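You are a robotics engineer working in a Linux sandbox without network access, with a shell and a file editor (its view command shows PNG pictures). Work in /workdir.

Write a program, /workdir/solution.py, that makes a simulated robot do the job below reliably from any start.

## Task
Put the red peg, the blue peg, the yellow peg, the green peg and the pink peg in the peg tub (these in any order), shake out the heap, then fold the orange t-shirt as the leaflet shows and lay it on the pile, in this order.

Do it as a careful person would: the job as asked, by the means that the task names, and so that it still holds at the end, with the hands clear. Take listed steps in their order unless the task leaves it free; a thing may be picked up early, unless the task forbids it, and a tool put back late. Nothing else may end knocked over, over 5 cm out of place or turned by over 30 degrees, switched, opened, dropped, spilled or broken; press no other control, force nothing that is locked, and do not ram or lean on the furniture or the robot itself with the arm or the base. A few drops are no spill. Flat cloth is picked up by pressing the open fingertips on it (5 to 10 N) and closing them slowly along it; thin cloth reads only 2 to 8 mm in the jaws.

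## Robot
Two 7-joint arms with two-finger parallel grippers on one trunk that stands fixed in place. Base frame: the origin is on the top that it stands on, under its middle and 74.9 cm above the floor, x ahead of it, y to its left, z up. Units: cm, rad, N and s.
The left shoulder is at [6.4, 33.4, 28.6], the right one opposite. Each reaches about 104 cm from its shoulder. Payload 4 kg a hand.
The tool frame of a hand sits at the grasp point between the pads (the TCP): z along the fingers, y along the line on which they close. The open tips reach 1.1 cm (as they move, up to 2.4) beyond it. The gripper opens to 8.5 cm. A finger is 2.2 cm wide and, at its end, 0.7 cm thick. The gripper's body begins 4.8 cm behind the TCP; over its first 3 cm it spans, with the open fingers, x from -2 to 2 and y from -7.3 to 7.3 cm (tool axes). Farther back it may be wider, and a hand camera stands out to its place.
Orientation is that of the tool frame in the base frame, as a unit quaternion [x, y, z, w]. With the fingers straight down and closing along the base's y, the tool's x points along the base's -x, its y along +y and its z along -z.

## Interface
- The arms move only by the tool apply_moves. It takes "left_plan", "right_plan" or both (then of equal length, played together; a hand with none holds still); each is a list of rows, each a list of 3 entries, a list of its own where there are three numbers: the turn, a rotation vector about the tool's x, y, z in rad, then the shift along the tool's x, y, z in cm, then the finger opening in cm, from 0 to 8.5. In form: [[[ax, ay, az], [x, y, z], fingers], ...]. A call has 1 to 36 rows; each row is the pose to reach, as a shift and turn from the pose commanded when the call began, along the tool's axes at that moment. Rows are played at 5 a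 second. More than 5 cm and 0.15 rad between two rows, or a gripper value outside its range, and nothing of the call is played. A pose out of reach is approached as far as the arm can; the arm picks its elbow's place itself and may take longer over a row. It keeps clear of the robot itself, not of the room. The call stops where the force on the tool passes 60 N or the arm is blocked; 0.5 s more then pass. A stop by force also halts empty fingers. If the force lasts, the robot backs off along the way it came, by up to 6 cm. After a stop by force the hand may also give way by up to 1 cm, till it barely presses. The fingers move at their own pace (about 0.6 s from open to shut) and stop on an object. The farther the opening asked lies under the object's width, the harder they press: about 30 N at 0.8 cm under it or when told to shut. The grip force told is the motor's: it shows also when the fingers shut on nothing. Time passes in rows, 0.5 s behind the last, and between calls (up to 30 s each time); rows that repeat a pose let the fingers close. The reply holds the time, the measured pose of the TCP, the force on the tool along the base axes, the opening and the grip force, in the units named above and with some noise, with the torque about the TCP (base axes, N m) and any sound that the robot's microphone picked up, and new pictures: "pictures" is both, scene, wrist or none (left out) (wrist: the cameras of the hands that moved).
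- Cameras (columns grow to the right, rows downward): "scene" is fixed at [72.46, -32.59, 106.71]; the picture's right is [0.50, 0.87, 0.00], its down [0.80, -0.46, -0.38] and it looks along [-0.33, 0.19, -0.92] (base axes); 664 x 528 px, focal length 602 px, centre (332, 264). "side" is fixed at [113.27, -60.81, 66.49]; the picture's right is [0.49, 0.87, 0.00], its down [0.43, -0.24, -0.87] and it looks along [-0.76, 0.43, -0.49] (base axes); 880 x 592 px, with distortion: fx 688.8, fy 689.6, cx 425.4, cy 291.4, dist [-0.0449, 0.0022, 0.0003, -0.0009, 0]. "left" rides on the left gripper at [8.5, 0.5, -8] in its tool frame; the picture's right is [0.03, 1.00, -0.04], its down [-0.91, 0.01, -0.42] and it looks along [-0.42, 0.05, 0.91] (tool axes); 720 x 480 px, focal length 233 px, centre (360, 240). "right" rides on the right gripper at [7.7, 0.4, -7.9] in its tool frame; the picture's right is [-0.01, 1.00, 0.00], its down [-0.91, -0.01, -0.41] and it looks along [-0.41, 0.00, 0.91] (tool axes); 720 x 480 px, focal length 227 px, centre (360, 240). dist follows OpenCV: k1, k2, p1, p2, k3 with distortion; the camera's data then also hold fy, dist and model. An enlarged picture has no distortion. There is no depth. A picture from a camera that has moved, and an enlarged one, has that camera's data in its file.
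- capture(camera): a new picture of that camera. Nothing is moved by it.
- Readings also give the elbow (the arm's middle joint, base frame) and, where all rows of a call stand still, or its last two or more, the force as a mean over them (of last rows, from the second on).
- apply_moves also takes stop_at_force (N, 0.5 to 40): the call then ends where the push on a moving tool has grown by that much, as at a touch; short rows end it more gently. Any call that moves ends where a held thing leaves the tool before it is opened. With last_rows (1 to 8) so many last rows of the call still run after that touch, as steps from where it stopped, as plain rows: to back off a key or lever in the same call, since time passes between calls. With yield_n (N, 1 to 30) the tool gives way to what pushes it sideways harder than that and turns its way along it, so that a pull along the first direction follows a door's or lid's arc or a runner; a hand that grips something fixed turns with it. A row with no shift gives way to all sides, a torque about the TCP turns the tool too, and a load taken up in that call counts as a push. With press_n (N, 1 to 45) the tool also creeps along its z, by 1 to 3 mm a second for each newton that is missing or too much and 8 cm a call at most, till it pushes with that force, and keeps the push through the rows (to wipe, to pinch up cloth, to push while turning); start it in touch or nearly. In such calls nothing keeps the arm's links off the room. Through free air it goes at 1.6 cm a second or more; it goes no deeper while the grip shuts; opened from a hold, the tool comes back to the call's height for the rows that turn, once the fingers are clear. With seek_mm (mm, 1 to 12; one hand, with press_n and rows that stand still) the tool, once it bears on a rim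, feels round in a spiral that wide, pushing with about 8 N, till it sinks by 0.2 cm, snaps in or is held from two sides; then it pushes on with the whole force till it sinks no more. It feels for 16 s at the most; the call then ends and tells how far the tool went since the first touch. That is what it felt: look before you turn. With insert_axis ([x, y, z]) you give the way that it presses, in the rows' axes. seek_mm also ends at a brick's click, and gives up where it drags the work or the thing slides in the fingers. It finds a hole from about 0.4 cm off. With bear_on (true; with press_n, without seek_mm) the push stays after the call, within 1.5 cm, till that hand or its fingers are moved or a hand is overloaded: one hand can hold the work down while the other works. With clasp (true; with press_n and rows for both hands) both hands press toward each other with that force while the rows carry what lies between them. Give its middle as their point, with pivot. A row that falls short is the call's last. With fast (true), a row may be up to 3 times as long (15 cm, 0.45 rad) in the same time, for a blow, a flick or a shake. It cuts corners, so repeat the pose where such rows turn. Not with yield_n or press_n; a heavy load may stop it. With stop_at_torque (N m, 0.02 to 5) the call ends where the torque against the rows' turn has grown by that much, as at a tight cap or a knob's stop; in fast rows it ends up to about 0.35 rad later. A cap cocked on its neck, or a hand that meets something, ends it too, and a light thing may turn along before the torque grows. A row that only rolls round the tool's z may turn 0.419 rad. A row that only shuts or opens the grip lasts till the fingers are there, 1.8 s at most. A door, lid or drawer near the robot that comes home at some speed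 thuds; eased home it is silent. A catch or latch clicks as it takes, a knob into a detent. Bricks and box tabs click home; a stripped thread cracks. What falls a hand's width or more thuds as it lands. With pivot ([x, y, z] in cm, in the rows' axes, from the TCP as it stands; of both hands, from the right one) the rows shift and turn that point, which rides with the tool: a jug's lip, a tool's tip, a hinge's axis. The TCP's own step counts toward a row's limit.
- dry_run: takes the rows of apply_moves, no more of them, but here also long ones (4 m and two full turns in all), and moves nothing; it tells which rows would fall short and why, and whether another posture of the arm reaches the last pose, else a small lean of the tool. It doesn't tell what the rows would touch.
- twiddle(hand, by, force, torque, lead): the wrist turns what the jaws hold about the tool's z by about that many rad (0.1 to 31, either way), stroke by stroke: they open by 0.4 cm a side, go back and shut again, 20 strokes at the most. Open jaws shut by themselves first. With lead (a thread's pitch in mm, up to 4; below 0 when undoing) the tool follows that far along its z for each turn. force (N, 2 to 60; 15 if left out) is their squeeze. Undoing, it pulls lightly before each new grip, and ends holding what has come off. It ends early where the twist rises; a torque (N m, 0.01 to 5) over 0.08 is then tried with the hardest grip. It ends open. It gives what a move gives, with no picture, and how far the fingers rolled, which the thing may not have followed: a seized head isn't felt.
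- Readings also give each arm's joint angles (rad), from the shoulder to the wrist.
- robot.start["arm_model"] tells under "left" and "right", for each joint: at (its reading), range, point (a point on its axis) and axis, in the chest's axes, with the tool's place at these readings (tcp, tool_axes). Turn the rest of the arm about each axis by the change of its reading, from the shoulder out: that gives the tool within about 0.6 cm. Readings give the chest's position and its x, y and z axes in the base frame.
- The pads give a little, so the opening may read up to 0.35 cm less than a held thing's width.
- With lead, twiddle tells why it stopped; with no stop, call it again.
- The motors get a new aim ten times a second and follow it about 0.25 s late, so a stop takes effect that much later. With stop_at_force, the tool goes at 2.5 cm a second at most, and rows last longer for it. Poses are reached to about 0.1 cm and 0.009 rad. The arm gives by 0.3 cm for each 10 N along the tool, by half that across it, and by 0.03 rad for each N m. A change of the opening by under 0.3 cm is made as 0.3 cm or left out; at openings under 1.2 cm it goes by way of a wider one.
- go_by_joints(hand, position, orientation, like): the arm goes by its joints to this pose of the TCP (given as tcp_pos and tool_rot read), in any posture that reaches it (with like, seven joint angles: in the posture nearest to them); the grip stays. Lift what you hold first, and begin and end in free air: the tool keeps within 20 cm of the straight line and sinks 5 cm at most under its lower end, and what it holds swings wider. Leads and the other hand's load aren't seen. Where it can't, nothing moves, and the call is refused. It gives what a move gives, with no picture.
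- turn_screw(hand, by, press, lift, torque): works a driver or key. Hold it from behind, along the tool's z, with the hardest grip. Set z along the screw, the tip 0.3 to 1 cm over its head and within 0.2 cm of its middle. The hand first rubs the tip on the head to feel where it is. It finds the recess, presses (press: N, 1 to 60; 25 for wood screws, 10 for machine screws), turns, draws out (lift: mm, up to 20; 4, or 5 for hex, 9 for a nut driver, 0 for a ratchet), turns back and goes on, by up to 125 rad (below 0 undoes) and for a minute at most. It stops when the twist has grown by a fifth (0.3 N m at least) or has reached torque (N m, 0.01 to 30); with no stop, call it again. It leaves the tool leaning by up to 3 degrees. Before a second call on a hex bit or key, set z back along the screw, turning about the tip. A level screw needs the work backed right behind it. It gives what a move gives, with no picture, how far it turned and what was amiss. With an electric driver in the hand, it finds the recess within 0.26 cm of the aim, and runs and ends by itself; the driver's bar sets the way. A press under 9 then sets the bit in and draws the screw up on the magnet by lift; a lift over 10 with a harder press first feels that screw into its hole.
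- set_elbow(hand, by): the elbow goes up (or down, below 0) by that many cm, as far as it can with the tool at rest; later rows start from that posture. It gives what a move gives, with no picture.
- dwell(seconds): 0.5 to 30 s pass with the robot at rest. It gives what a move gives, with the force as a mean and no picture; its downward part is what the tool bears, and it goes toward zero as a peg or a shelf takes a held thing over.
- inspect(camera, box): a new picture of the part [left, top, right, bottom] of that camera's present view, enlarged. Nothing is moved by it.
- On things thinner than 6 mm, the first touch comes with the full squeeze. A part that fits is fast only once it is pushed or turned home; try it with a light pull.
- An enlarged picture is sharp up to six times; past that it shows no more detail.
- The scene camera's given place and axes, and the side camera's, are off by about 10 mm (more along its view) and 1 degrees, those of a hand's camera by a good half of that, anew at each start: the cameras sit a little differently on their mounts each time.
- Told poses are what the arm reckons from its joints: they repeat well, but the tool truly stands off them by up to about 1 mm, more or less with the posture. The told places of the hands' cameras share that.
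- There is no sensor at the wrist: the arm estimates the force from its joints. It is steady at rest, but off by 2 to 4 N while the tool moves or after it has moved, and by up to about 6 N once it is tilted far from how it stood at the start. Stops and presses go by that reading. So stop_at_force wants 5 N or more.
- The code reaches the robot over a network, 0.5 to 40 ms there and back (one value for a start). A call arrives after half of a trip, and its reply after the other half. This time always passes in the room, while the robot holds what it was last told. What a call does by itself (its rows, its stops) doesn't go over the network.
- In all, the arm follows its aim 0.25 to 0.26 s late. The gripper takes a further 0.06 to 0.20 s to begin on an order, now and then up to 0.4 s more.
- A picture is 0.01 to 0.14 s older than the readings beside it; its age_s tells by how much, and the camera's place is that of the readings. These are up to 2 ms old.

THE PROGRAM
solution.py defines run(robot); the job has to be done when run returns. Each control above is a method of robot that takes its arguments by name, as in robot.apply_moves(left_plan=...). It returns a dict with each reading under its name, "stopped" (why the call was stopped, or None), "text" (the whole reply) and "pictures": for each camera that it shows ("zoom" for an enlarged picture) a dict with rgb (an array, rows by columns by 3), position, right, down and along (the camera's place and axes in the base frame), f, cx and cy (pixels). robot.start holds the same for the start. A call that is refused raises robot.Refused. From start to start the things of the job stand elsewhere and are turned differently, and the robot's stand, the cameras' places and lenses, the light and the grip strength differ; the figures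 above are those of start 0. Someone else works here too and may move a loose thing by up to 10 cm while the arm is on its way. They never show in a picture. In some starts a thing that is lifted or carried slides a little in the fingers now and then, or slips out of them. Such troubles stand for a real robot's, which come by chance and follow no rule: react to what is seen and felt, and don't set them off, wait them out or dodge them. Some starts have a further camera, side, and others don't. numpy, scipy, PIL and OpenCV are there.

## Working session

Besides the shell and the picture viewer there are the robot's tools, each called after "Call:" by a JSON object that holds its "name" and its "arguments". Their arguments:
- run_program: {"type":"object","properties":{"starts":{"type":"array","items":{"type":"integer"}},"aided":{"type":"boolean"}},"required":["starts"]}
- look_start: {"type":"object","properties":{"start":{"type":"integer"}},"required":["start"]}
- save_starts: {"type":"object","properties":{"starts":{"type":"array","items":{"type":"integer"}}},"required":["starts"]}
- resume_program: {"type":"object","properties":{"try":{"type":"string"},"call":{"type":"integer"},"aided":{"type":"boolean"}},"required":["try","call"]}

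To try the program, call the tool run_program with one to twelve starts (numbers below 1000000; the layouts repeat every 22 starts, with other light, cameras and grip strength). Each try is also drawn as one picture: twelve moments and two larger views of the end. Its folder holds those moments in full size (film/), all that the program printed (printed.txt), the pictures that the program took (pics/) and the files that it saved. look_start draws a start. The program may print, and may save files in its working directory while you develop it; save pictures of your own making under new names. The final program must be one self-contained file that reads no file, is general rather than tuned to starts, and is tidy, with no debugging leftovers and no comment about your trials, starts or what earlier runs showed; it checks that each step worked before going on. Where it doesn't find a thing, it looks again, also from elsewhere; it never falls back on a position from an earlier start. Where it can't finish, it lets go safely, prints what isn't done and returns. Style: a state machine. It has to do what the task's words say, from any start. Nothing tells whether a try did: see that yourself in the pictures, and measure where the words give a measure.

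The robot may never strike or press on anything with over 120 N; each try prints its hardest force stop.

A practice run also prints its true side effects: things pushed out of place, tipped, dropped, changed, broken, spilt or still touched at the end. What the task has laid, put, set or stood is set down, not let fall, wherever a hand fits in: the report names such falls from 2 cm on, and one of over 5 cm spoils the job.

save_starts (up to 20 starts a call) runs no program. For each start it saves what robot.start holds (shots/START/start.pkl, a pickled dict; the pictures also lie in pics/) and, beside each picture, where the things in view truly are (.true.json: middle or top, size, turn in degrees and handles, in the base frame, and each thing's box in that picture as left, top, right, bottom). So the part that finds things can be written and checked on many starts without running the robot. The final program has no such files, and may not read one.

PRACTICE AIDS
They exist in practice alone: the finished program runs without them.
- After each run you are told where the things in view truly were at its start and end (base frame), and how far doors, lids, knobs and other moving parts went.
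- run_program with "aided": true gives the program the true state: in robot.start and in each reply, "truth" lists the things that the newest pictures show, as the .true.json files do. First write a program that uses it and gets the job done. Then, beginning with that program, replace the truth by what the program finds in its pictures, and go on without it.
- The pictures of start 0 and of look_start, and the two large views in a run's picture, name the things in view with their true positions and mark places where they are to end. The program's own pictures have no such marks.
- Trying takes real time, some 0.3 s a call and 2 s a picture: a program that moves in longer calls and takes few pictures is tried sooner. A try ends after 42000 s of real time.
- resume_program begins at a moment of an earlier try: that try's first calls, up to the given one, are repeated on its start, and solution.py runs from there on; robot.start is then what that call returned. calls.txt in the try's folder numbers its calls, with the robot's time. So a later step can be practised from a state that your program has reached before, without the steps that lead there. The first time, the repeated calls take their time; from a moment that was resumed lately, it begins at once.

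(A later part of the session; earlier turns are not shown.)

```bash
cd /workdir && cat dev/src/30_shirt.py dev/src/35_layout.py
```

```text
# ---------------------------------------------------------------- the shirt

# The flat shirt in its own frame: from the middle of the hem toward the collar, and to the left.
HEM, ARMPIT, LOWER_CUFF, CUFF, SHOULDER_TIP, NECK = (
    np.array(p) for p in ((0, 15.6), (25.3, 15.6), (24.2, 18.3), (33.3, 23.0), (37.8, 15.4), (41.8, 5.4)))
MIRROR = np.array([1.0, -1.0])
HALF_OUTLINE = np.array([HEM, ARMPIT, LOWER_CUFF, CUFF, SHOULDER_TIP, (39.8, 9.0), NECK, (40.3, 2.0)])
OUTLINE = np.concatenate([HALF_OUTLINE, HALF_OUTLINE[::-1] * MIRROR])
BODY = np.array([HEM, SHOULDER_TIP, SHOULDER_TIP * MIRROR, HEM * MIRROR])
DIAGONAL = 51.0


def walk(polygon, step):
    """Points at even steps round a polygon, and the way inward from each."""
    closed = np.r_[polygon, polygon[:1]]
    gone = np.r_[0, np.cumsum(norm(np.diff(closed, axis=0)))]
    points = np.stack([np.interp(np.arange(0, gone[-1], step), gone, c) for c in closed.T], -1)
    forward = unit(np.roll(points, -1, 0) - np.roll(points, 1, 0))
    return points, across(forward) * np.sign((across(points) * forward).sum())


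RIM, RIM_INWARD = walk(OUTLINE, 1.0)
RIM_STITCHED = (RIM[:, 0] < 0.1) | (np.abs(RIM[:, 1]) > LOWER_CUFF[1]) & (RIM[:, 0] < CUFF[0])


@dataclass
class Spot:
    """A place to pinch the cloth, and the way into the cloth from there."""
    at: np.ndarray
    inward: np.ndarray
    opening: float = 4.2
    slack: float = deg(90)
    thickness: float = 0.0      # how high the pressed cloth holds the fingers
    least: float = 0.0          # how thick the pinch has to be to hold all layers

    @property
    def bite(self):
        """Where the fingers meet."""
        return self.at + 0.3 * self.opening * self.inward


class Shirt:
    """The shirt as it lies in one view."""

    def __init__(self, view, room, grid, height=0.5):
        self.grid = grid
        self.tones = view.sample(xyz(grid.xy, room.table + height))
        hue, strength = hue_and_strength(self.tones)
        allowed = room.grid.at((room.heights <= FULL_PILE_TOP) & (room.inland > -0.5), grid.xy)
        if room.leaflet:
            allowed &= ~grid.box(room.leaflet, np.subtract(LEAFLET, 3))
        orange = grid.opened(orange_cells(grid, redness(self.tones) * allowed), 0.3)
        yellow = (np.abs(hue + 78) < 20) & (strength > 0.45) & (self.tones[..., 2] > -0.3) & allowed
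        parts = grid.blobs(grid.closed(orange, 0.5), 60)
        self.found = bool(parts)
        if self.found:
            self.sun = yellow & grid.closed(parts[0], 4.0)
            self.mask = ndimage.binary_fill_holes(grid.blobs(grid.closed(parts[0] | self.sun, 0.5), 60)[0])
            self.points, self.face_up = grid.xy[self.mask], grid.area(self.sun) > 3
            self.centre, self.area = self.points.mean(0), grid.area(self.mask)
            edge = cv2.findContours(self.mask.astype(np.uint8), cv2.RETR_EXTERNAL, cv2.CHAIN_APPROX_NONE)[0][0]
            self.outline = grid.place(edge[:, 0, ::-1])

    def stitching(self, points, inward):
        """How clearly a line of stitches runs beside the outline at each of its points, from 0 to 1."""
        depths, beside = np.arange(0.5, 2.5, 0.1), np.arange(-1.5, 1.6, 0.25)
        patch = points[:, None, None] + depths[:, None, None] * inward[:, None, None] + beside[:, None] * across(inward)[:, None, None]
        light = ndimage.uniform_filter1d(np.nan_to_num(self.grid.at(self.tones[..., 2], patch)).mean(2), 3, 0, mode="wrap")
        groove = np.minimum(light[:, :-8], light[:, 8:]) - light[:, 4:-4]
        return np.clip((groove.max(1) - 0.025) / 0.035, 0, 1) * (np.ptp(light, axis=1) < 0.22)

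    def match(self):
        """The frame in which the flat shirt's rim follows the most of this outline, and how well at each point."""
        points, inward = walk(ndimage.gaussian_filter1d(self.outline, 3, 0, mode="wrap"), 1.0)
        stitched, grid = self.stitching(points, inward), Grid(Frame(self.centre, 0.0), (90, 90), 0.5)
        nearest = cKDTree(points).query(grid.xy)[1]
        angle = (angle_of(inward[::3])[:, None] - angle_of(RIM_INWARD)).ravel()

        def turned(local):
            return local[..., :1] * along(angle)[:, None] + local[..., 1:] * across(along(angle))[:, None]

        origin = np.repeat(points[::3], len(RIM), 0) - turned(np.tile(RIM, (len(points[::3]), 1))[:, None])[:, 0]
        for spread, count in ((1.5, 300), (1.2, 100), (1.0, 30), (0.9, 10), (0.9, 1)):
            arm = turned(RIM)
            near = grid.at(nearest, origin[:, None] + arm)
            gap = points[near] - origin[:, None] - arm
            follows = np.exp(-0.5 * (norm(gap) / spread) ** 2) * over((inward[near] * turned(RIM_INWARD)).sum(-1)) ** 4
            astray = norm(origin + 21 * along(angle) - self.centre)
            score = (follows * np.where(RIM_STITCHED, 0.5 + 1.5 * stitched[near], 1 - 0.6 * stitched[near])).sum(1) - astray
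            best = np.argsort(-score)[:count]
            normal, weight = inward[near[best]], follows[best]
            slopes = np.dstack([normal, (across(arm[best]) * normal).sum(-1)])
            step = np.linalg.solve(np.einsum("hn,hni,hnj->hij", weight, slopes, slopes) + np.eye(3),
                                   np.einsum("hn,hni->hi", weight * (gap[best] * normal).sum(-1), slopes)[..., None])[..., 0]
            origin, angle = origin[best] + step[:, :2], angle[best] + step[:, 2]
        return Frame(origin[0], float(angle[0])), weight[0]

    def spot(self, point, inset=1.6):
        """A pinch a little way in from a point of the outline."""
        inward = unit(self.points[norm(self.points - point) < 5].mean(0) - point)
        return Spot(point + inset * inward, inward)

    def farthest(self, point):
        return self.outline[np.argmax(norm(self.outline - point))]

    def nearest(self, point):
        return self.outline[np.argmin(norm(self.outline - point))]

    def collar(self, frame):
        """The two tips of the collar, in the shirt's frame."""
        local = frame.local(self.outline)
        return np.array([local[np.argmax(local[:, 0] - 0.05 * (local[:, 1] - side * NECK[1]) ** 2)] for side in (1, -1)])

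    def covers(self, frame, ahead, left):
        """The share of a stretch of a frame that lies under the cloth."""
        return self.grid.at(self.mask, frame.world(list(itertools.product(range(*ahead), range(*left))))).mean()

    def outermost(self, direction):
        return self.outline[np.argmax(self.outline @ direction)]

    def corners(self, frame, angle):
        """The outermost points at that angle to the left and to the right of a frame's direction."""
        return np.array([self.outermost(along(frame.angle + side * angle)) for side in (1, -1)])

    def edge(self, start, direction):
        """Where the cloth ends on the way from a point within it."""
        ray = start + np.arange(0, 40, 0.1)[:, None] * direction
        return ray[np.argmin(self.grid.at(self.mask, ray))]

    def rear_corner(self, frame, side):
        """The point of the edge behind a frame that lies a finger's width in from its left (1) or right (-1) end."""
        rear = frame.local(self.edge(frame.origin, -frame.ahead))[0]
        half = side * frame.local(self.edge(frame.world((rear + 3.5, 0)), side * frame.left))[1]
        return self.edge(frame.world((rear + 3.5, side * np.clip(half - 1.7, 5.8, 7.6))), -frame.ahead)

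    def rectangle(self, angle):
        """The rectangle that follows the straight parts of the outline, pointing about that way, and its size."""
        frame = Frame(self.centre, angle + wrap(self.grid.rectangle(self.mask)[0].angle - angle, math.pi / 2))
        for _ in range(2):
            spans = np.linspace(-0.33, 0.33, 9)[:, None] * np.ptp(frame.local(self.outline), axis=0)
            left, right = (frame.local([self.edge(frame.world((v, 0)), s * frame.left) for v in spans[:, 0]]) for s in (1, -1))
            top, bottom = (frame.local([self.edge(frame.world((0, u)), s * frame.ahead) for u in spans[:, 1]]) for s in (1, -1))
            high, low = np.array([top[:, 0].max(), left[:, 1].mean()]), np.array([bottom[:, 0].mean(), right[:, 1].mean()])
            frame = Frame(frame.world((high + low) / 2), frame.angle + np.polyfit(*(left + right).T, 1)[0])
        return frame, high - low

    def sticks_out(self, frame, size):
        """How far the cloth stands out beyond a rectangle."""
        return (np.abs(frame.local(self.outline)) - size / 2).max()


class Places:
    """Many frames on the table, so that the costs of all can be worked out at once."""

    def __init__(self, origin, angle):
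        self.origin, self.angle = np.reshape(origin, (-1, 2)), np.ravel(angle)
        self.ahead = along(self.angle)

    @classmethod
    def roomy(cls, room, outline):
        """The frames within reach in which cloth of this outline has the most room."""
        xy = room.grid.xy[::2, ::2][((room.clear > 0) & (room.inland > 0))[::2, ::2]]
        xy = xy[(xy[:, 0] > 0) & (norm(xy) < 96)]
        every = cls(np.repeat(xy, 36, 0), np.tile(np.radians(np.arange(0, 360, 10)), len(xy)))
        cost = every.crowding(room, outline) + sum(every.one_hand(point) for point in outline[::len(outline) // 4])
        best = np.argsort(cost)[:4000]
        return cls(every.origin[best], every.angle[best])

    def at(self, local, height=0.0):
        return xyz(self.origin + local[0] * self.ahead + local[1] * across(self.ahead), height)

    def crowding(self, room, outline, borne=None):
        """The cost of too little room for an outline, of which the table has to bear all but the cuffs, or just its middle."""
        borne = np.array(borne or (np.inf, 19.0 if outline is OUTLINE else np.inf))
        things = 0.2 * over(3.0, room.clear) ** 2 + 2.0 * over(1.5, room.clear) + 0.03 * over(7.0, room.clear) + 0.4 * room.floor
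        edge = 0.2 * over(2.5, room.inland) ** 2 + 0.03 * over(7.0, room.inland)
        rim = walk(outline, 5.0)[0]
        return sum(room.grid.at(things, self.at(p)) + room.grid.at(edge, self.at(np.clip(p, -borne, borne)))
                   for p in [*rim, *(rim[::3] + rim.mean(0)) / 2, rim.mean(0)])

    def gap(self, size, points):
        """How far a rectangle in each frame stays from all of these points."""
        offsets = np.reshape(points, (-1, 1, 2)) - self.origin
        local = np.stack([(offsets * axis).sum(-1) for axis in (self.ahead, across(self.ahead))], -1)
        return norm(over(np.abs(local), np.divide(size, 2))).min(0, initial=99.0)

    def one_hand(self, *points):
        return np.min([sum(strain(hand, self.at(p)) for p in points) for hand in HANDS], 0)

    def two_hands(self, local, side, height=0.0):
        """The strain with the left hand at a local point, mirrored if `side` is -1, and the right one opposite."""
        return pair_strain(self.at((local[0], side * local[1]), height), self.at((local[0], -side * local[1]), height))

    def frame(self, k):
        return Frame(self.origin[k], float(self.angle[k]))

    def best(self, cost):
        return float(np.min(cost)), self.frame(np.argmin(cost))

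    def few(self, cost, count):
        """The best frames that differ from each other, with their costs."""
        cost = np.array(cost, float)
        for _ in range(count):
            least, frame = self.best(cost)
            yield least, frame
            cost[norm(self.origin - frame.origin) / 7 + np.abs(wrap(self.angle - frame.angle)) / deg(28) < 1] += 1000


FOLDED, CARRY = (22.3, 18.0), 6.8
ANOTHER_LAY, CRAMPED = 3.0, 12.0


class Layout:
    """Where the shirt is best folded, and where the pile should stand while the shirt is laid on it.

    A side of 1 means that the left hand works on the left of the frame in question.
    """

    def __init__(self, room, pile):
        self.room, self.pile = room, pile
        self.stands = self.pile_stands(30)
        places = Places.roomy(room, OUTLINE)
        cost = self.folding(places) + places.crowding(room, OUTLINE)
        self.benches = {side: places.best(cost + places.two_hands(HEM, side) + places.two_hands((42, 14), side, 44))
                        for side in (1, -1)}
        self.cost, bench = min(self.benches.values(), key=lambda bench: bench[0])
        self.middle = bench.world((20, 0))

    def pile_stands(self, count, avoid=()):
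        """Good places to slide the pile to without meeting certain points, with their cost and the hands' side there."""
        stands, sliding = self.pile.stands(avoid)
        laying = {side: sum(stands.two_hands((v, CARRY), side, z) for v, z in ((14, 30), (-9, 6))) for side in (1, -1)}
        return [(cost, stand, side) for side in laying for cost, stand in stands.few(sliding + 2 * laying[side], count)]

    def in_the_way(self, stand, points):
        """How far the pile would run into these points (the last axis but one) on its way to a stand."""
        pile = self.room.pile
        frames = (stand, Frame((stand.origin + pile.origin) / 2, (stand.angle + pile.angle) / 2))
        depth = np.max([(np.add(PILE_BOARD, 5) / 2 - np.abs(f.local(points))).min(-1).max(-1) for f in frames], 0)
        return over(depth) * (not stand.near(pile))

    def folding(self, places, outline=OUTLINE):
        """The cost of folding the shirt in these frames and of taking it to the pile from there."""
        cost = places.crowding(self.room, outline)
        for point, mirror in itertools.product((HEM, SHOULDER_TIP), (1, MIRROR)):
            cost += 0.5 * places.one_hand(point * mirror, (point[0], 0))
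        cost += sum(0.3 * over(5.0, self.room.grid.at(self.room.clear, places.at((45, left)))) ** 2 for left in (CARRY, -CARRY))
        cost += 2 * np.min([places.two_hands((1, 6), s) + places.two_hands((36, 6), s) for s in (1, -1)], 0)
        packet = np.stack([places.at(p)[:, :2] for p in itertools.product((18, 30, 42), (-10, 0, 10))], 1)
        lifting = {side: 2 * places.two_hands((20, CARRY), -side) for side in (1, -1)}
        return cost + np.min([more + lifting[side] + 2 * self.in_the_way(stand, packet)
                              + 1.5 * np.abs(wrap(stand.angle + math.pi - places.angle)) for more, stand, side in self.stands], 0)

    def moving_on(self, places):
        """The cost of taking the shirt by its hem from these frames to a better one, and of folding it there."""
        return ANOTHER_LAY + np.min([places.two_hands(HEM, side) + cost for side, (cost, _) in self.benches.items()], 0)

    def spreading(self, places):
        return np.minimum(self.folding(places), self.moving_on(places))
```

```bash
cd /workdir && cat dev/src/40_cloth.py
```

```text
# ---------------------------------------------------------------- handling cloth

@dataclass
class Fold:
    """A spot of the cloth, where and how high it is to be let go, and how far the open fingers then stroke on."""
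    spot: Spot
    target: np.ndarray
    height: float
    stroke: float


class Cloth:
    """Pinches, lifts, shakes and lays cloth."""

    def __init__(self, arms, room):
        self.arms, self.room = arms, room

    def holds(self, hand, least=0.0):
        return self.arms.grip[hand] == 0 and self.arms.opening(hand) > max(least, 0.08)

    def check_held(self, hands):
        if not all(map(self.holds, hands)):
            raise Trouble("the cloth left the fingers")

    def finger_levels(self, spot):
        """What each open finger would come down on at a spot; in the tub or off the table, it counts as endlessly high."""
        corners = np.array([[spot.at + side * reach * spot.inward + edge * across(spot.inward) for edge in (-1.3, 1.3)
                             for reach in (spot.opening / 2, spot.opening / 2 + 1)] for side in (1, -1)])
        in_tub = (np.abs(self.room.tub.local(corners)) < np.add(TUB, 2) / 2).all(-1)
        return np.where(in_tub | ~self.room.grid.at(self.room.top, corners), np.inf, self.room.surface(corners)).max(1)

    def level_spot(self, spot, toward=None):
        """The spot, moved inward or toward a point as far as is needed for both fingers to stand on one level."""
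        for shift in np.arange(0, 4.6, 0.5):
            moved = replace(spot, at=spot.at + shift * (spot.inward if toward is None else unit(toward - spot.at)))
            first, second = self.finger_levels(moved)
            if first == second < np.inf:
                any_way = (self.finger_levels(replace(moved, inward=across(spot.inward))) == first).all()
                return moved if any_way else replace(moved, slack=min(spot.slack, deg(15)))
        return spot

    def over_spot(self, spot, height):
        level = np.nan_to_num(self.finger_levels(spot), posinf=self.room.surface(spot.at)).max()
        return Way(xyz(spot.at, level + spot.thickness + height), spot.opening, float(angle_of(spot.inward)), spot.slack)

    def pinch(self, spots, then, clearance=12.0):
        """Press the open fingertips on each spot and close them along the cloth."""
        arms = self.arms
        if any(np.isinf(self.finger_levels(spot)).any() for spot in spots.values()):
            raise Trouble("the fingers have no room there")
        presses = {hand: self.over_spot(spot, 0.15) for hand, spot in spots.items()}
        arms.travel({hand: self.over_spot(spot, 5.0) for hand, spot in spots.items()}, clearance,
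                    {hand: [presses[hand]] + then[hand] for hand in spots})
        arms.go({hand: [way] for hand, way in presses.items()}, then, pace=(1.8, 0.1), hold=1)
        pressed = {hand: np.r_[spots[hand].at, max(way.at[2], arms.tip(hand)[2] - 0.3), arms.pose(hand)[3:]]
                   for hand, way in presses.items()}
        for attempt in range(3):
            shut = {}
            for hand, pose in pressed.items():
                jaws = across(along(pose[3]))
                slide = 0.3 * pose[6] * (jaws @ spots[hand].inward) * jaws
                shut[hand] = [pose + [*slide, -0.3, 0, 0, 0, -pose[6]]]
            arms.play(shut)
            pressed = {hand: pose + [*(0.7 * spots[hand].inward), -0.12, 0, 0, 0, 0.5]
                       for hand, pose in pressed.items() if not self.holds(hand, spots[hand].least * (attempt < 2))}
            if not pressed:
                return
            if attempt < 2:
                arms.play({hand: [pose + [0, 0, 2, 0, 0, 0, 0]] * 3 + [pose] * 2 for hand, pose in pressed.items()})
        raise Trouble("the fingers closed on nothing")

    def let_go(self, hands, opening=4.0, strokes=None):
        """Open the fingers, stroke on with them to turn the pinched edge over if `strokes` tells so, and lift them."""
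        arms = self.arms
        arms.nudge({hand: 0.1 * UP for hand in hands}, grip=opening)
        ends = {hand: Way(arms.tip(hand) + xyz(strokes[hand] if strokes else (0, 0), 0.0), opening, arms.pose(hand)[3] + math.pi / 2,
                          tilt=deg(63), cant=deg(56), lean=arms.pose(hand)[4:6]) for hand in hands}
        if strokes:
            arms.go({hand: [end] for hand, end in ends.items()}, pace=(1.6, 0.1))
        arms.go({hand: [replace(end, at=end.at + 7 * UP, slack=deg(15))] for hand, end in ends.items()})

    def swing(self, fold):
        """The ways of a pinched edge as it is folded over; the last one is the end of the stroke."""
        spot, target, room = fold.spot, fold.target, self.room
        start, level, landing = spot.bite, room.surface(spot.at), room.surface(target) + fold.height
        t = np.array([0.17, 0.35, 0.55, 0.78, 1.0])
        share = 0.3 * (1 - np.cos(math.pi * t)) + 0.4 * t
        arc = xyz(start + share[:, None] * (target - start),
                  level + share * (landing - level) + (0.36 * norm(target - start) + 0.5) * np.sin(math.pi * t))
        return [Way(point, 0.0, float(angle_of(spot.inward)), min(spot.slack + deg(15), deg(90)), deg(56), deg(48), rigid=2.0)
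                for point in (*arc, xyz(target + self.free_stroke(target, spot.inward, fold.stroke), landing))]

    def free_stroke(self, start, direction, most):
        """As much of a stroke as keeps the fingers off the things on the table."""
        lengths = np.arange(0, most + 0.1, 0.5)
        free = self.room.grid.at(self.room.clear, start[:2] + (lengths[:, None] + 2.0) * direction) > 2.0
        return lengths[np.logical_and.accumulate(free)].max(initial=0.0) * direction

    def folders(self, folds):
        """The cost of making these folds at once, and which hand is to make which."""
        choices = []
        for hands in itertools.permutations(HANDS, len(folds)):
            ways = {hand: [self.over_spot(fold.spot, 0.0), *self.swing(fold)[2::3]] for hand, fold in zip(hands, folds)}
            choices.append((self.arms.cost(ways), dict(zip(hands, folds))))
        return min(choices, key=lambda choice: choice[0])

    def fold(self, folds):
        ways = {hand: self.swing(fold) for hand, fold in folds.items()}
        self.pinch({hand: fold.spot for hand, fold in folds.items()}, ways)
        self.lay(ways, 3.5, (3.2, 0.13))

    def lay(self, ways, opening, pace=STEADY):
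        """Carry the cloth through all ways but the last, let go of it and stroke on to the last."""
        self.arms.go({hand: path[:-1] for hand, path in ways.items()}, {hand: path[-1:] for hand, path in ways.items()}, pace=pace)
        self.check_held(ways)
        self.let_go(ways, opening, {hand: path[-1].at - path[-2].at for hand, path in ways.items()})

    def line(self):
        """The middle of the two hands, the direction from the right to the left one, and their distance."""
        left, right = (self.arms.tip(hand) for hand in HANDS)
        return (left + right) / 2, float(angle_of(left - right)), float(norm(left - right))

    @staticmethod
    def abreast(start, *stops):
        """Both hands' ways through stops given like `line`, with the arms never crossing."""
        stops = [np.r_[middle, math.pi / 2 + wrap(angle - math.pi / 2), span] for middle, angle, span in (start, *stops)]
        ways = {hand: [] for hand in HANDS}
        for a, b in zip(stops, stops[1:]):
            count = max(1, math.ceil(norm(b[:3] - a[:3]) / 22), math.ceil(abs(b[3] - a[3]) / deg(25)))
            for stop, hand in itertools.product(np.linspace(a, b, count + 1)[1:], HANDS):
                ways[hand].append(Way(stop[:3] + SIDE[hand] * xyz(along(stop[3]) * stop[4] / 2, 0.0), turn=(b[3] - a[3]) / count))
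        return ways

    def stretch(self, widest):
        """Draw the hands apart till the cloth is taut."""
        middle, angle, span = self.line()
        if widest > span + 1:
            self.arms.go(self.abreast(self.line(), (middle, angle, widest)), pace=(1.2, 0.1), stop_at_force=6)
        self.check_held(HANDS)
        return self.line()[2] - 1.2

    def shake(self, hands, direction, size, times):
        beat = size * np.array([[*direction, -1.0], [*direction, -1.0], [0, 0, 0], [0, 0, 0]])
        self.arms.nudge({hand: np.tile(beat, (times, 1)) for hand in hands}, pace=(14.0, 0.44))
        self.check_held(hands)


STAND_OFF = 2.8


@dataclass
class Tray:
    """A board with a load, which is slid over the table between the flat sides of the shut fingers."""
    arms: Arms
    board: str                  # the names of its frame and of its load's in the room
    load: str
    size: tuple
    load_size: tuple
    top: float
    home: Frame = None
    came_from: Frame = None

    @property
    def frame(self):
        return getattr(self.arms.room, self.board)

    def things(self, frame):
        """The frames of the board and of its load with the board in that frame, or nowhere if it is None."""
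        load = getattr(self.arms.room, self.load)
        load = frame and Frame(frame.world(self.frame.local(load.origin)), load.angle + frame.angle - self.frame.angle)
        return {self.load: load, self.board: frame}

    def stands_at(self, frame):
        for name, thing in self.things(frame).items():
            setattr(self.arms.room, name, thing)
        self.arms.room.update()

    def holds(self):
        """The pairs of points, in the board's frame, at which the left and the right hand could clasp it."""
        for axis, side, offset in itertools.product((0, 1), (1, -1), (-1, 0, 1)):
            out, beside = np.eye(2)[axis], np.eye(2)[1 - axis]
            reach = offset * min(self.size[1 - axis] / 2 - 3.5, 9.5)
            yield reach * beside + np.outer([side, -side], out) * (self.size[axis] / 2 + 1.0)

    def on_the_way(self, shift, turn, share):
        """Where the board is, and its angle, after a share of a slide, which bows away from the robot."""
        bow = np.minimum(np.abs(shift), (7.0, 0.0)) / 2 * math.sin(math.pi * share)
        return self.frame.origin + share * shift + bow, self.frame.angle + share * turn

    def stands(self, avoid=()):
        """Places round the board's, and the cost of sliding it to each without meeting certain points."""
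        x, y, turn = (a.ravel() for a in np.mgrid[-42:43:3, -42:43:3, -90:91:15])
        start = Places(self.frame.origin, self.frame.angle)
        halfway, stands = (Places(*self.on_the_way(np.c_[x, y], np.radians(turn), share)) for share in (0.5, 1))
        outline, room = Frame(np.zeros(2), 0.0).corners(np.add(self.size, 4)), self.arms.room
        cost = 0.4 * np.min([sum(pair_strain(p.at(left + out * (left - right)), p.at(right + out * (right - left)))
                                 for p in (start, stands) for out in (0, 0.45)) for left, right in self.holds()], 0)
        with room.as_if(**self.things(None)):
            cost += 2 * sum(places.crowding(room, outline, (4.0, 4.0)) for places in (stands, halfway))
        cost += 0.3 * over(2.5, np.min([room.grid.at(room.inland, stands.at(corner)) for corner in outline], 0))
        cost += 3 * over(8.0, room.grid.at(room.inland, stands.at(self.frame.local(getattr(room, self.load).origin))))
        cost += 10 * over(18.0, stands.origin[:, 0])
        cost += 100 * (np.minimum(stands.gap(self.size, avoid), halfway.gap(self.size, avoid)) < 2.5)
        return stands, np.where(np.hypot(x, y) + np.abs(turn) > 0, cost + 1.0 + 0.03 * np.hypot(x, y) + 0.025 * np.abs(turn), 0)

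    def ways(self, hold, frames, gap=0.0, height=0.15):
        out, turns = unit(hold[0] - hold[1]), np.diff([frame.angle for frame in (frames[0], *frames)])
        return {hand: [Way(xyz(frame.world(point + SIDE[hand] * gap * out), self.arms.room.table + height), 0.0,
                           frame.angle + angle_of(out) + math.pi / 2, deg(15), deg(6), deg(56), turn=turn, lean=np.zeros(2),
                           beside=(self.things(frame)[self.load], self.load_size, self.top), rigid=2.0 * (gap < STAND_OFF))
                       for frame, turn in zip(frames, turns)] for hand, point in zip(HANDS, hold)}

    def above(self, hold, frame):
        return {hand: replace(path[0], tilt=deg(42)) for hand, path in self.ways(hold, [frame], STAND_OFF, 10.5).items()}

    def plan(self, goal):
        """The cost of sliding the board to a goal, the best hold for it and the frames on the way."""
        start, costs = self.frame, []
        shift, turn = goal.origin - start.origin, wrap(goal.angle - start.angle)
        frames = [Frame(*self.on_the_way(shift, turn, share))
                  for share in np.linspace(0, 1, 2 + int(max(abs(turn) / deg(16), norm(shift) / 12)))]
        likely = sorted(self.holds(), key=lambda hold: sum(pair_strain(*xyz(f.world(hold), 0.0)) for f in (start, goal)))
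        with self.arms.room.as_if(**self.things(None)):
            for hold in likely[:4]:
                first, slide, last = self.above(hold, start), self.ways(hold, frames, 1.5), self.above(hold, frames[-1])
                costs.append(self.arms.plan({hand: [first[hand], *slide[hand], last[hand]] for hand in HANDS}, False)[1])
        return min(costs), likely[np.argmin(costs)], frames

    def slide(self, goal):
        arms = self.arms
        _, hold, frames = self.plan(goal)
        self.home, self.came_from = self.home or self.frame, self.frame
        beside, onward = self.ways(hold, frames[:1], STAND_OFF), self.ways(hold, frames, 0.5)
        with arms.room.as_if(**self.things(None)):
            arms.travel(self.above(hold, self.frame), 16.0, {hand: beside[hand] + onward[hand] for hand in HANDS})
            arms.go(beside, onward, pace=GENTLE)
            poses = arms.plan(onward)[0]
            arms.play({hand: path[:1] for hand, path in poses.items()}, (1.2, 0.1))
            arms.play({hand: path[:1] for hand, path in poses.items()}, hold=4, clasp=True, press_n=14)
            clasped = self.feel(hold, self.frame.angle)
            for hand, path in poses.items():
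                path[:, :2] = [frame.world(frames[0].local(arms.tip(hand)[:2])) for frame in frames]
            try:
                if clasped:
                    arms.play(poses, (1.4, 0.06), hold=2, clasp=True, press_n=18)
            finally:
                clasped = clasped and self.feel(hold, goal.angle)
            beside, above = self.ways(hold, [self.frame], 2.0), self.above(hold, self.frame)
            arms.go({hand: beside[hand] + [above[hand]] for hand in HANDS})
        if not clasped:
            raise Trouble("the hands did not hold the board")

    def feel(self, hold, angle):
        """Note where the board stands between the hands, turned to about that angle; returns whether they are on it."""
        left, right = ((tcp + 2.0 * axes[:, 2])[:2] for tcp, axes in map(self.arms.tool, HANDS))
        angle += wrap(angle_of(left - right) - angle_of(hold[0] - hold[1]) - angle)
        self.stands_at(Frame(Frame((left + right) / 2, angle).world(-hold.mean(0)), angle))
        return abs(norm(left - right) - norm(hold[0] - hold[1])) < 1.8

    def is_home(self):
        return not self.home or self.frame.near(self.home, 2.5, deg(8))
```

```bash
cd /workdir && cat dev/src/50_job.py
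```

```text
# ---------------------------------------------------------------- the job

# How far ahead in its frame, and how high, the hands are while hanging cloth is laid down.
LAY_BY_HEM = ((42.5, 46), (42.5, 38), (39.5, 32), (6.5, 2.2), (1.5, 1.0))
LAY_BY_SHOULDERS = ((0, 44), (0, 36), (3, 30), (32, 2.2), (37, 1.0))
LAY_ON_PILE = ((14.2, 25), (14.2, 21), (9.7, 17.7), (-5.1, 4.2), (-8.1, 1.2), (-13.1, 1.2))
LAY_BY_DIAGONAL = ((27, 34), (27, 24), (4, 2.5), (0, 1.5))
LAY_BY_ONE_END = ((40, 52), (40, 44), (3, 5), (0, 2))
TUB_SLOTS = ((-3.4, 0.0), (3.4, 0.0), (0.0, 0.0), (-1.7, 1.0), (1.7, 1.0))


class Job:
    """The state machine. Each state is a method that does one step, checks it and returns the next state."""

    def __init__(self, robot):
        self.room = Room()
        self.arms = Arms(robot, self.room)
        self.eyes = Eyes(self.arms)
        self.cloth = Cloth(self.arms, self.room)
        self.pile = Tray(self.arms, "pile", "pile", PILE_BOARD, PILE, PILE_TOP)
        self.board = Tray(self.arms, "board", "tub", PEG_BOARD, TUB, TUB_TOP)
        self.undone = ["put the pegs in the tub", "shake out the heap", "fold the t-shirt", "lay it neatly on the pile"]
        self.fallback = self.survey
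        self.visits = {}
        self.views = []
        self.stowed = set()
        self.pegs = self.peg = self.peg_in_hand = None
        self.shirt = self.laid = self.frame = self.layout = self.cover = self.after_pile = None
        self.widest = 0.0
        self.stands_tried = []

    def run(self):
        state = self.survey
        while state:
            try:
                state = state()
            except Trouble as trouble:
                print(f"{state.__name__}: {trouble}")
                remedies = ((self.recover, 16), (self.give_up, 1), (self.stop, 3))
                state = next((remedy for remedy, most in remedies if self.again(remedy.__name__, most)), None)
        if self.undone:
            print("Not done: " + "; ".join(self.undone))

    def again(self, what, most):
        """Count an attempt at something; false once there have been more than `most`."""
        self.visits[what] = self.visits.get(what, 0) + 1
        return self.visits[what] <= most

    def done(self, *steps):
        self.undone = [step for step in self.undone if step not in steps]

    # ---- getting out of trouble

    def recover(self):
        self.clear_hands()
        return self.fallback

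    def give_up(self):
        self.fallback, self.after_pile = self.stop, self.return_board
        self.clear_hands()
        return self.return_pile

    def stop(self):
        self.fallback = self.stop
        self.clear_hands()

    def clear_hands(self):
        """Set down whatever is held, open the fingers and take both hands to their rests."""
        arms, room = self.arms, self.room
        full = [hand for hand in HANDS if arms.grip[hand] < 2 and arms.opening(hand) > arms.grip[hand] + 0.08
                and arms.tip(hand)[2] > room.highest(arms.tip(hand), 1.0) + 2.5]
        if full and self.again("set down", 2):
            tips = np.array([arms.tip(hand) for hand in full])
            shifts = room.grid.xy[::2, ::2].reshape(-1, 2) - tips[:, :2].mean(0)
            cost = norm(shifts) + sum(5 * strain(hand, tip + xyz(shifts, 0.0))
                                      + 9 * over(10.0, room.grid.at(np.minimum(room.clear, room.inland), tip[:2] + shifts))
                                      for hand, tip in zip(full, tips))
            places = tips[:, :2] + shifts[np.argmin(cost)]
            arms.go({hand: [Way(xyz(place, z), arms.grip[hand]) for z in (max(tips[:, 2].max(), room.table + 8), room.table + 7)]
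                     for hand, place in zip(full, places)})
            arms.nudge({hand: (room.surface(place) + 0.6 - arms.tip(hand)[2]) * UP for hand, place in zip(full, places)},
                       pace=(0.5, 0.1), stop_at_force=7)
        self.visits["set down"] = 0
        arms.nudge({hand: 0.3 * UP for hand in HANDS}, grip=2.8)
        if self.again("go to rest", 3):
            if any(norm(arms.tip(hand) - REST[hand]) > 2 for hand in HANDS) and self.visits["go to rest"] != 2:
                arms.part()
            arms.travel({}, 16.0)
        else:
            for hand in sorted(HANDS, key=lambda h: SIDE[h] * arms.tip(h)[1]):
                arms.unwind(hand, [*REST[hand], azimuth(hand, REST[hand]), 0, 0])
        self.visits["go to rest"] = 0

    # ---- looking

    def look(self, points, height, clearance=14.0):
        """A view of places on the table from about that far above them."""
        points = xyz(points, self.room.table)
        way = Way((points.min(0) + points.max(0)) / 2 + height * UP, 4.0, sees=points)
        hand = min(HANDS, key=lambda h: self.arms.cost({h: [way]}) + 0.005 * norm(self.arms.tip(h) - way.at))
        self.arms.travel({hand: way}, clearance)
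        return self.eyes.take(hand)

    def see_tray(self, tray, find):
        """Look for a board where it should stand, then where it came from, till it shows in the middle of a view."""
        expected = aimed = tray.frame
        for height in (36.0, 44.0, 40.0, 52.0, 44.0):
            view = self.look(aimed.corners(np.add(tray.size, 10)), height, 16.0)
            found = find(view, self.room, aimed)
            if not found:
                aimed = tray.came_from if aimed is expected and tray.came_from else expected
                continue
            tray.stands_at(Frame(found.origin, aimed.angle + wrap(found.angle - aimed.angle, math.pi)))
            if norm(found.origin - aimed.origin) < 6:
                return view
            aimed = tray.frame
        raise Trouble(f"the {tray.board} is not to be seen")

    def survey(self):
        arms = self.arms
        if not self.again("survey", 3):
            return self.stop
        arms.rise(41.0)
        shift = 7.0 * (self.visits["survey"] - 1)
        for k, (x, y, z, heading, tilt) in enumerate(((48, 25, 48, 0, 40), (40, 22, 46, 90, 22), (44, 24, 35, -50, 14))):
            poses = {hand: [x + shift, SIDE[hand] * (y + shift), z, SIDE[hand] * deg(heading),
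                            *(deg(tilt) * along(SIDE[hand] * deg(heading)))] for hand in HANDS}
            if k == 0:
                for hand in sorted(HANDS, key=lambda h: SIDE[h] * arms.tip(h)[1]):
                    arms.unwind(hand, poses[hand])
            else:
                arms.play({hand: [np.array([*pose, 4.0])] for hand, pose in poses.items()}, BRISK, hold=1)
            self.views += [self.eyes.take(hand) for hand in HANDS]
        self.eyes.calibrate(self.views)
        return self.touch_table if self.room.survey(self.views) else self.survey

    def touch_table(self):
        """Feel for the table's height at a bare place."""
        arms, room = self.arms, self.room
        bare = room.grid.depth(room.bare & (room.clear > 0))
        places = xyz(room.grid.xy[bare > 5], 0.0)
        costs = {hand: strain(hand, places) + 0.03 * norm(places[:, :2] - room.heap) + 0.3 * over(11.0, bare[bare > 5])
                 for hand in HANDS}
        ways = {hand: Way(places[np.argmin(costs[hand])] + 2.5 * UP, 0.0, 0.0, deg(90), tilt=0.0) for hand in HANDS}
        hand = min(HANDS, key=lambda h: arms.cost({h: [ways[h]]}))
        arms.travel({hand: ways[hand]}, 16.0)
        if not arms.nudge({hand: -5.5 * UP}, pace=(0.25, 0.1), stop_at_force=6):
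            raise Trouble("the table was not felt")
        room.table = arms.tip(hand)[2] + 0.13
        arms.nudge({hand: 4 * UP})
        return self.study_pile

    def study_pile(self):
        room = self.room
        self.fallback = self.study_pile
        if not self.again("study pile", 3):
            return self.survey
        self.views.append(self.look(room.pile.corners((34, 30)), 24.0 + 8 * self.visits["study pile"], 16.0))
        self.eyes.calibrate(self.views)
        aimed, found = room.pile, find_pile(self.views[-1], room, room.pile)
        room.pile = found or aimed
        room.update()
        return self.choose_peg if found and norm(found.origin - aimed.origin) < 7 else self.study_pile

    # ---- pegs

    def choose_peg(self):
        """See which pegs are still outside the tub and pick the next one."""
        room = self.room
        self.fallback = self.choose_peg
        doubts = self.visits.get("look for pegs", 0)
        view = self.look(room.board.corners((36, 30)) + 8 * min(doubts, 1) * along(2.0 * doubts), 38.0 + 4 * doubts, 16.0)
        tub = find_tub(view, room)
        room.tub = tub or room.tub
        room.board = find_board(view, room, room.board) or room.board
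        room.update()
        self.pegs = {colour: peg for colour, peg in find_pegs(view, room, Grid(room.board, (76, 66), 0.2)).items()
                     if colour not in self.stowed or abs(peg.length - PEG_LENGTH) < 1 and self.visits[colour] < 3}
        self.stowed -= set(self.pegs)
        if not (tub and (self.pegs or len(self.stowed) == len(PEG_COLOURS))) and self.again("look for pegs", 4):
            return self.choose_peg
        if tub and self.pegs and self.again("peg", 16):
            self.peg = min(self.pegs.values(), key=lambda p: (self.visits.get(p.colour, 0), norm(p.frame.origin - tub.origin)))
            return self.take_peg
        if len(self.stowed) < len(PEG_COLOURS):
            return self.stop
        self.done("put the pegs in the tub")
        return self.make_room

    def take_peg(self):
        """Look at the peg from close above till the hand is well placed, and pick it up."""
        arms, peg = self.arms, self.peg
        self.again(peg.colour, 0)
        others = [other for other in self.pegs.values() if other is not peg]

        def way(height):
            shift, opening, level = peg_grip(peg, others, self.room)
            return Way(xyz(peg.frame.world((shift, 0)), level + height), opening, peg.frame.angle + math.pi / 2,
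                       deg(10), deg(42 if self.visits[peg.colour] < 3 else 56), deg(16))

        stowing = self.in_tub(TUB_FLOOR + 0.5)
        hand = min(HANDS, key=lambda h: arms.cost({h: [way(9.0), way(0.5)]}) + arms.cost({h: [stowing]})
                   + 4 * self.visits.get((peg.colour, h), 0))
        self.again((peg.colour, hand), 0)
        for _ in range(3):
            arms.travel({hand: way(9.0)}, 14.0, {hand: [way(0.5)]})
            aimed, peg = peg, find_pegs(self.eyes.take(hand), self.room, Grid(peg.frame, (30, 30), 0.1)).get(peg.colour)
            if not peg:
                return self.choose_peg
            off = np.abs(aimed.frame.local(peg.frame.origin))
            if off[1] < 0.8 and off[0] < 0.8 + abs(PEG_LENGTH - peg.length) / 2:
                peg = peg if peg.length > PEG_LENGTH - 0.8 else aimed
                break
        arms.go({hand: [way(3.0)]}, {hand: [way(0.5)]})
        touched = arms.go({hand: [way(0.5)]}, pace=GENTLE, stop_at_force=8)
        arms.nudge({hand: (0.3 if touched else -0.1) * UP}, grip=0.6)
        if not 0.8 < arms.opening(hand) < 2.6:
            arms.nudge({hand: [0.3 * UP, 0.3 * UP, 8 * UP]}, grip=4.0)
            return self.choose_peg
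        pose = arms.pose(hand)
        self.peg_in_hand = (peg.frame.origin - pose[:2]) @ along(pose[3]), pose[4:6] @ along(pose[3])
        arms.go({hand: [replace(way(8.0), grip=0.6)]})
        return self.stow_peg

    def in_tub(self, height, offset=0.0, pitch=0.0):
        """The way of a hand that holds a peg over the next free slot of the tub."""
        room, slot = self.room, TUB_SLOTS[min(len(self.stowed), 4)][0]
        return Way(xyz(room.tub.world((slot, 0)) - offset, room.table + height), 0.6, room.tub.angle,
                   pitch=pitch, tilt=0.0, cant=deg(16))

    def stow_peg(self):
        """Lower the peg, as level as it lay, into the next free slot of the tub."""
        arms, room = self.arms, self.room
        hand = min(HANDS, key=arms.grip.get)
        layer, (ahead, pitch) = TUB_SLOTS[min(len(self.stowed), 4)][1], self.peg_in_hand
        kept = float(np.clip(pitch, -deg(28), deg(28)))
        way = partial(self.in_tub, pitch=kept)
        for _ in range(3):
            arms.travel({hand: way(12.0)}, 9.0, {hand: [way(TUB_FLOOR + 1)]})
            tub = find_tub(self.eyes.take(hand), room)
            if not tub or norm(tub.origin - room.tub.origin) < 1.5:
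                break
            room.tub = tub
            room.update()
        if arms.opening(hand) < 0.8:
            raise Trouble("the peg left the fingers")
        offset = ahead * along(arms.pose(hand)[3])
        lowest = way(TUB_FLOOR + 0.5 + max(layer, PEG_LENGTH / 2 * math.sin(abs(pitch - kept))), offset)
        arms.go({hand: [way(TUB_TOP + 1.5, offset)]}, {hand: [lowest]})
        arms.go({hand: [lowest]}, pace=(0.4, 0.1), stop_at_force=7)
        arms.nudge({hand: 0.1 * UP}, grip=2.7)
        arms.go({hand: [replace(way(8.0, offset), grip=2.7)]})
        self.stowed.add(self.peg.colour)
        return self.choose_peg
```

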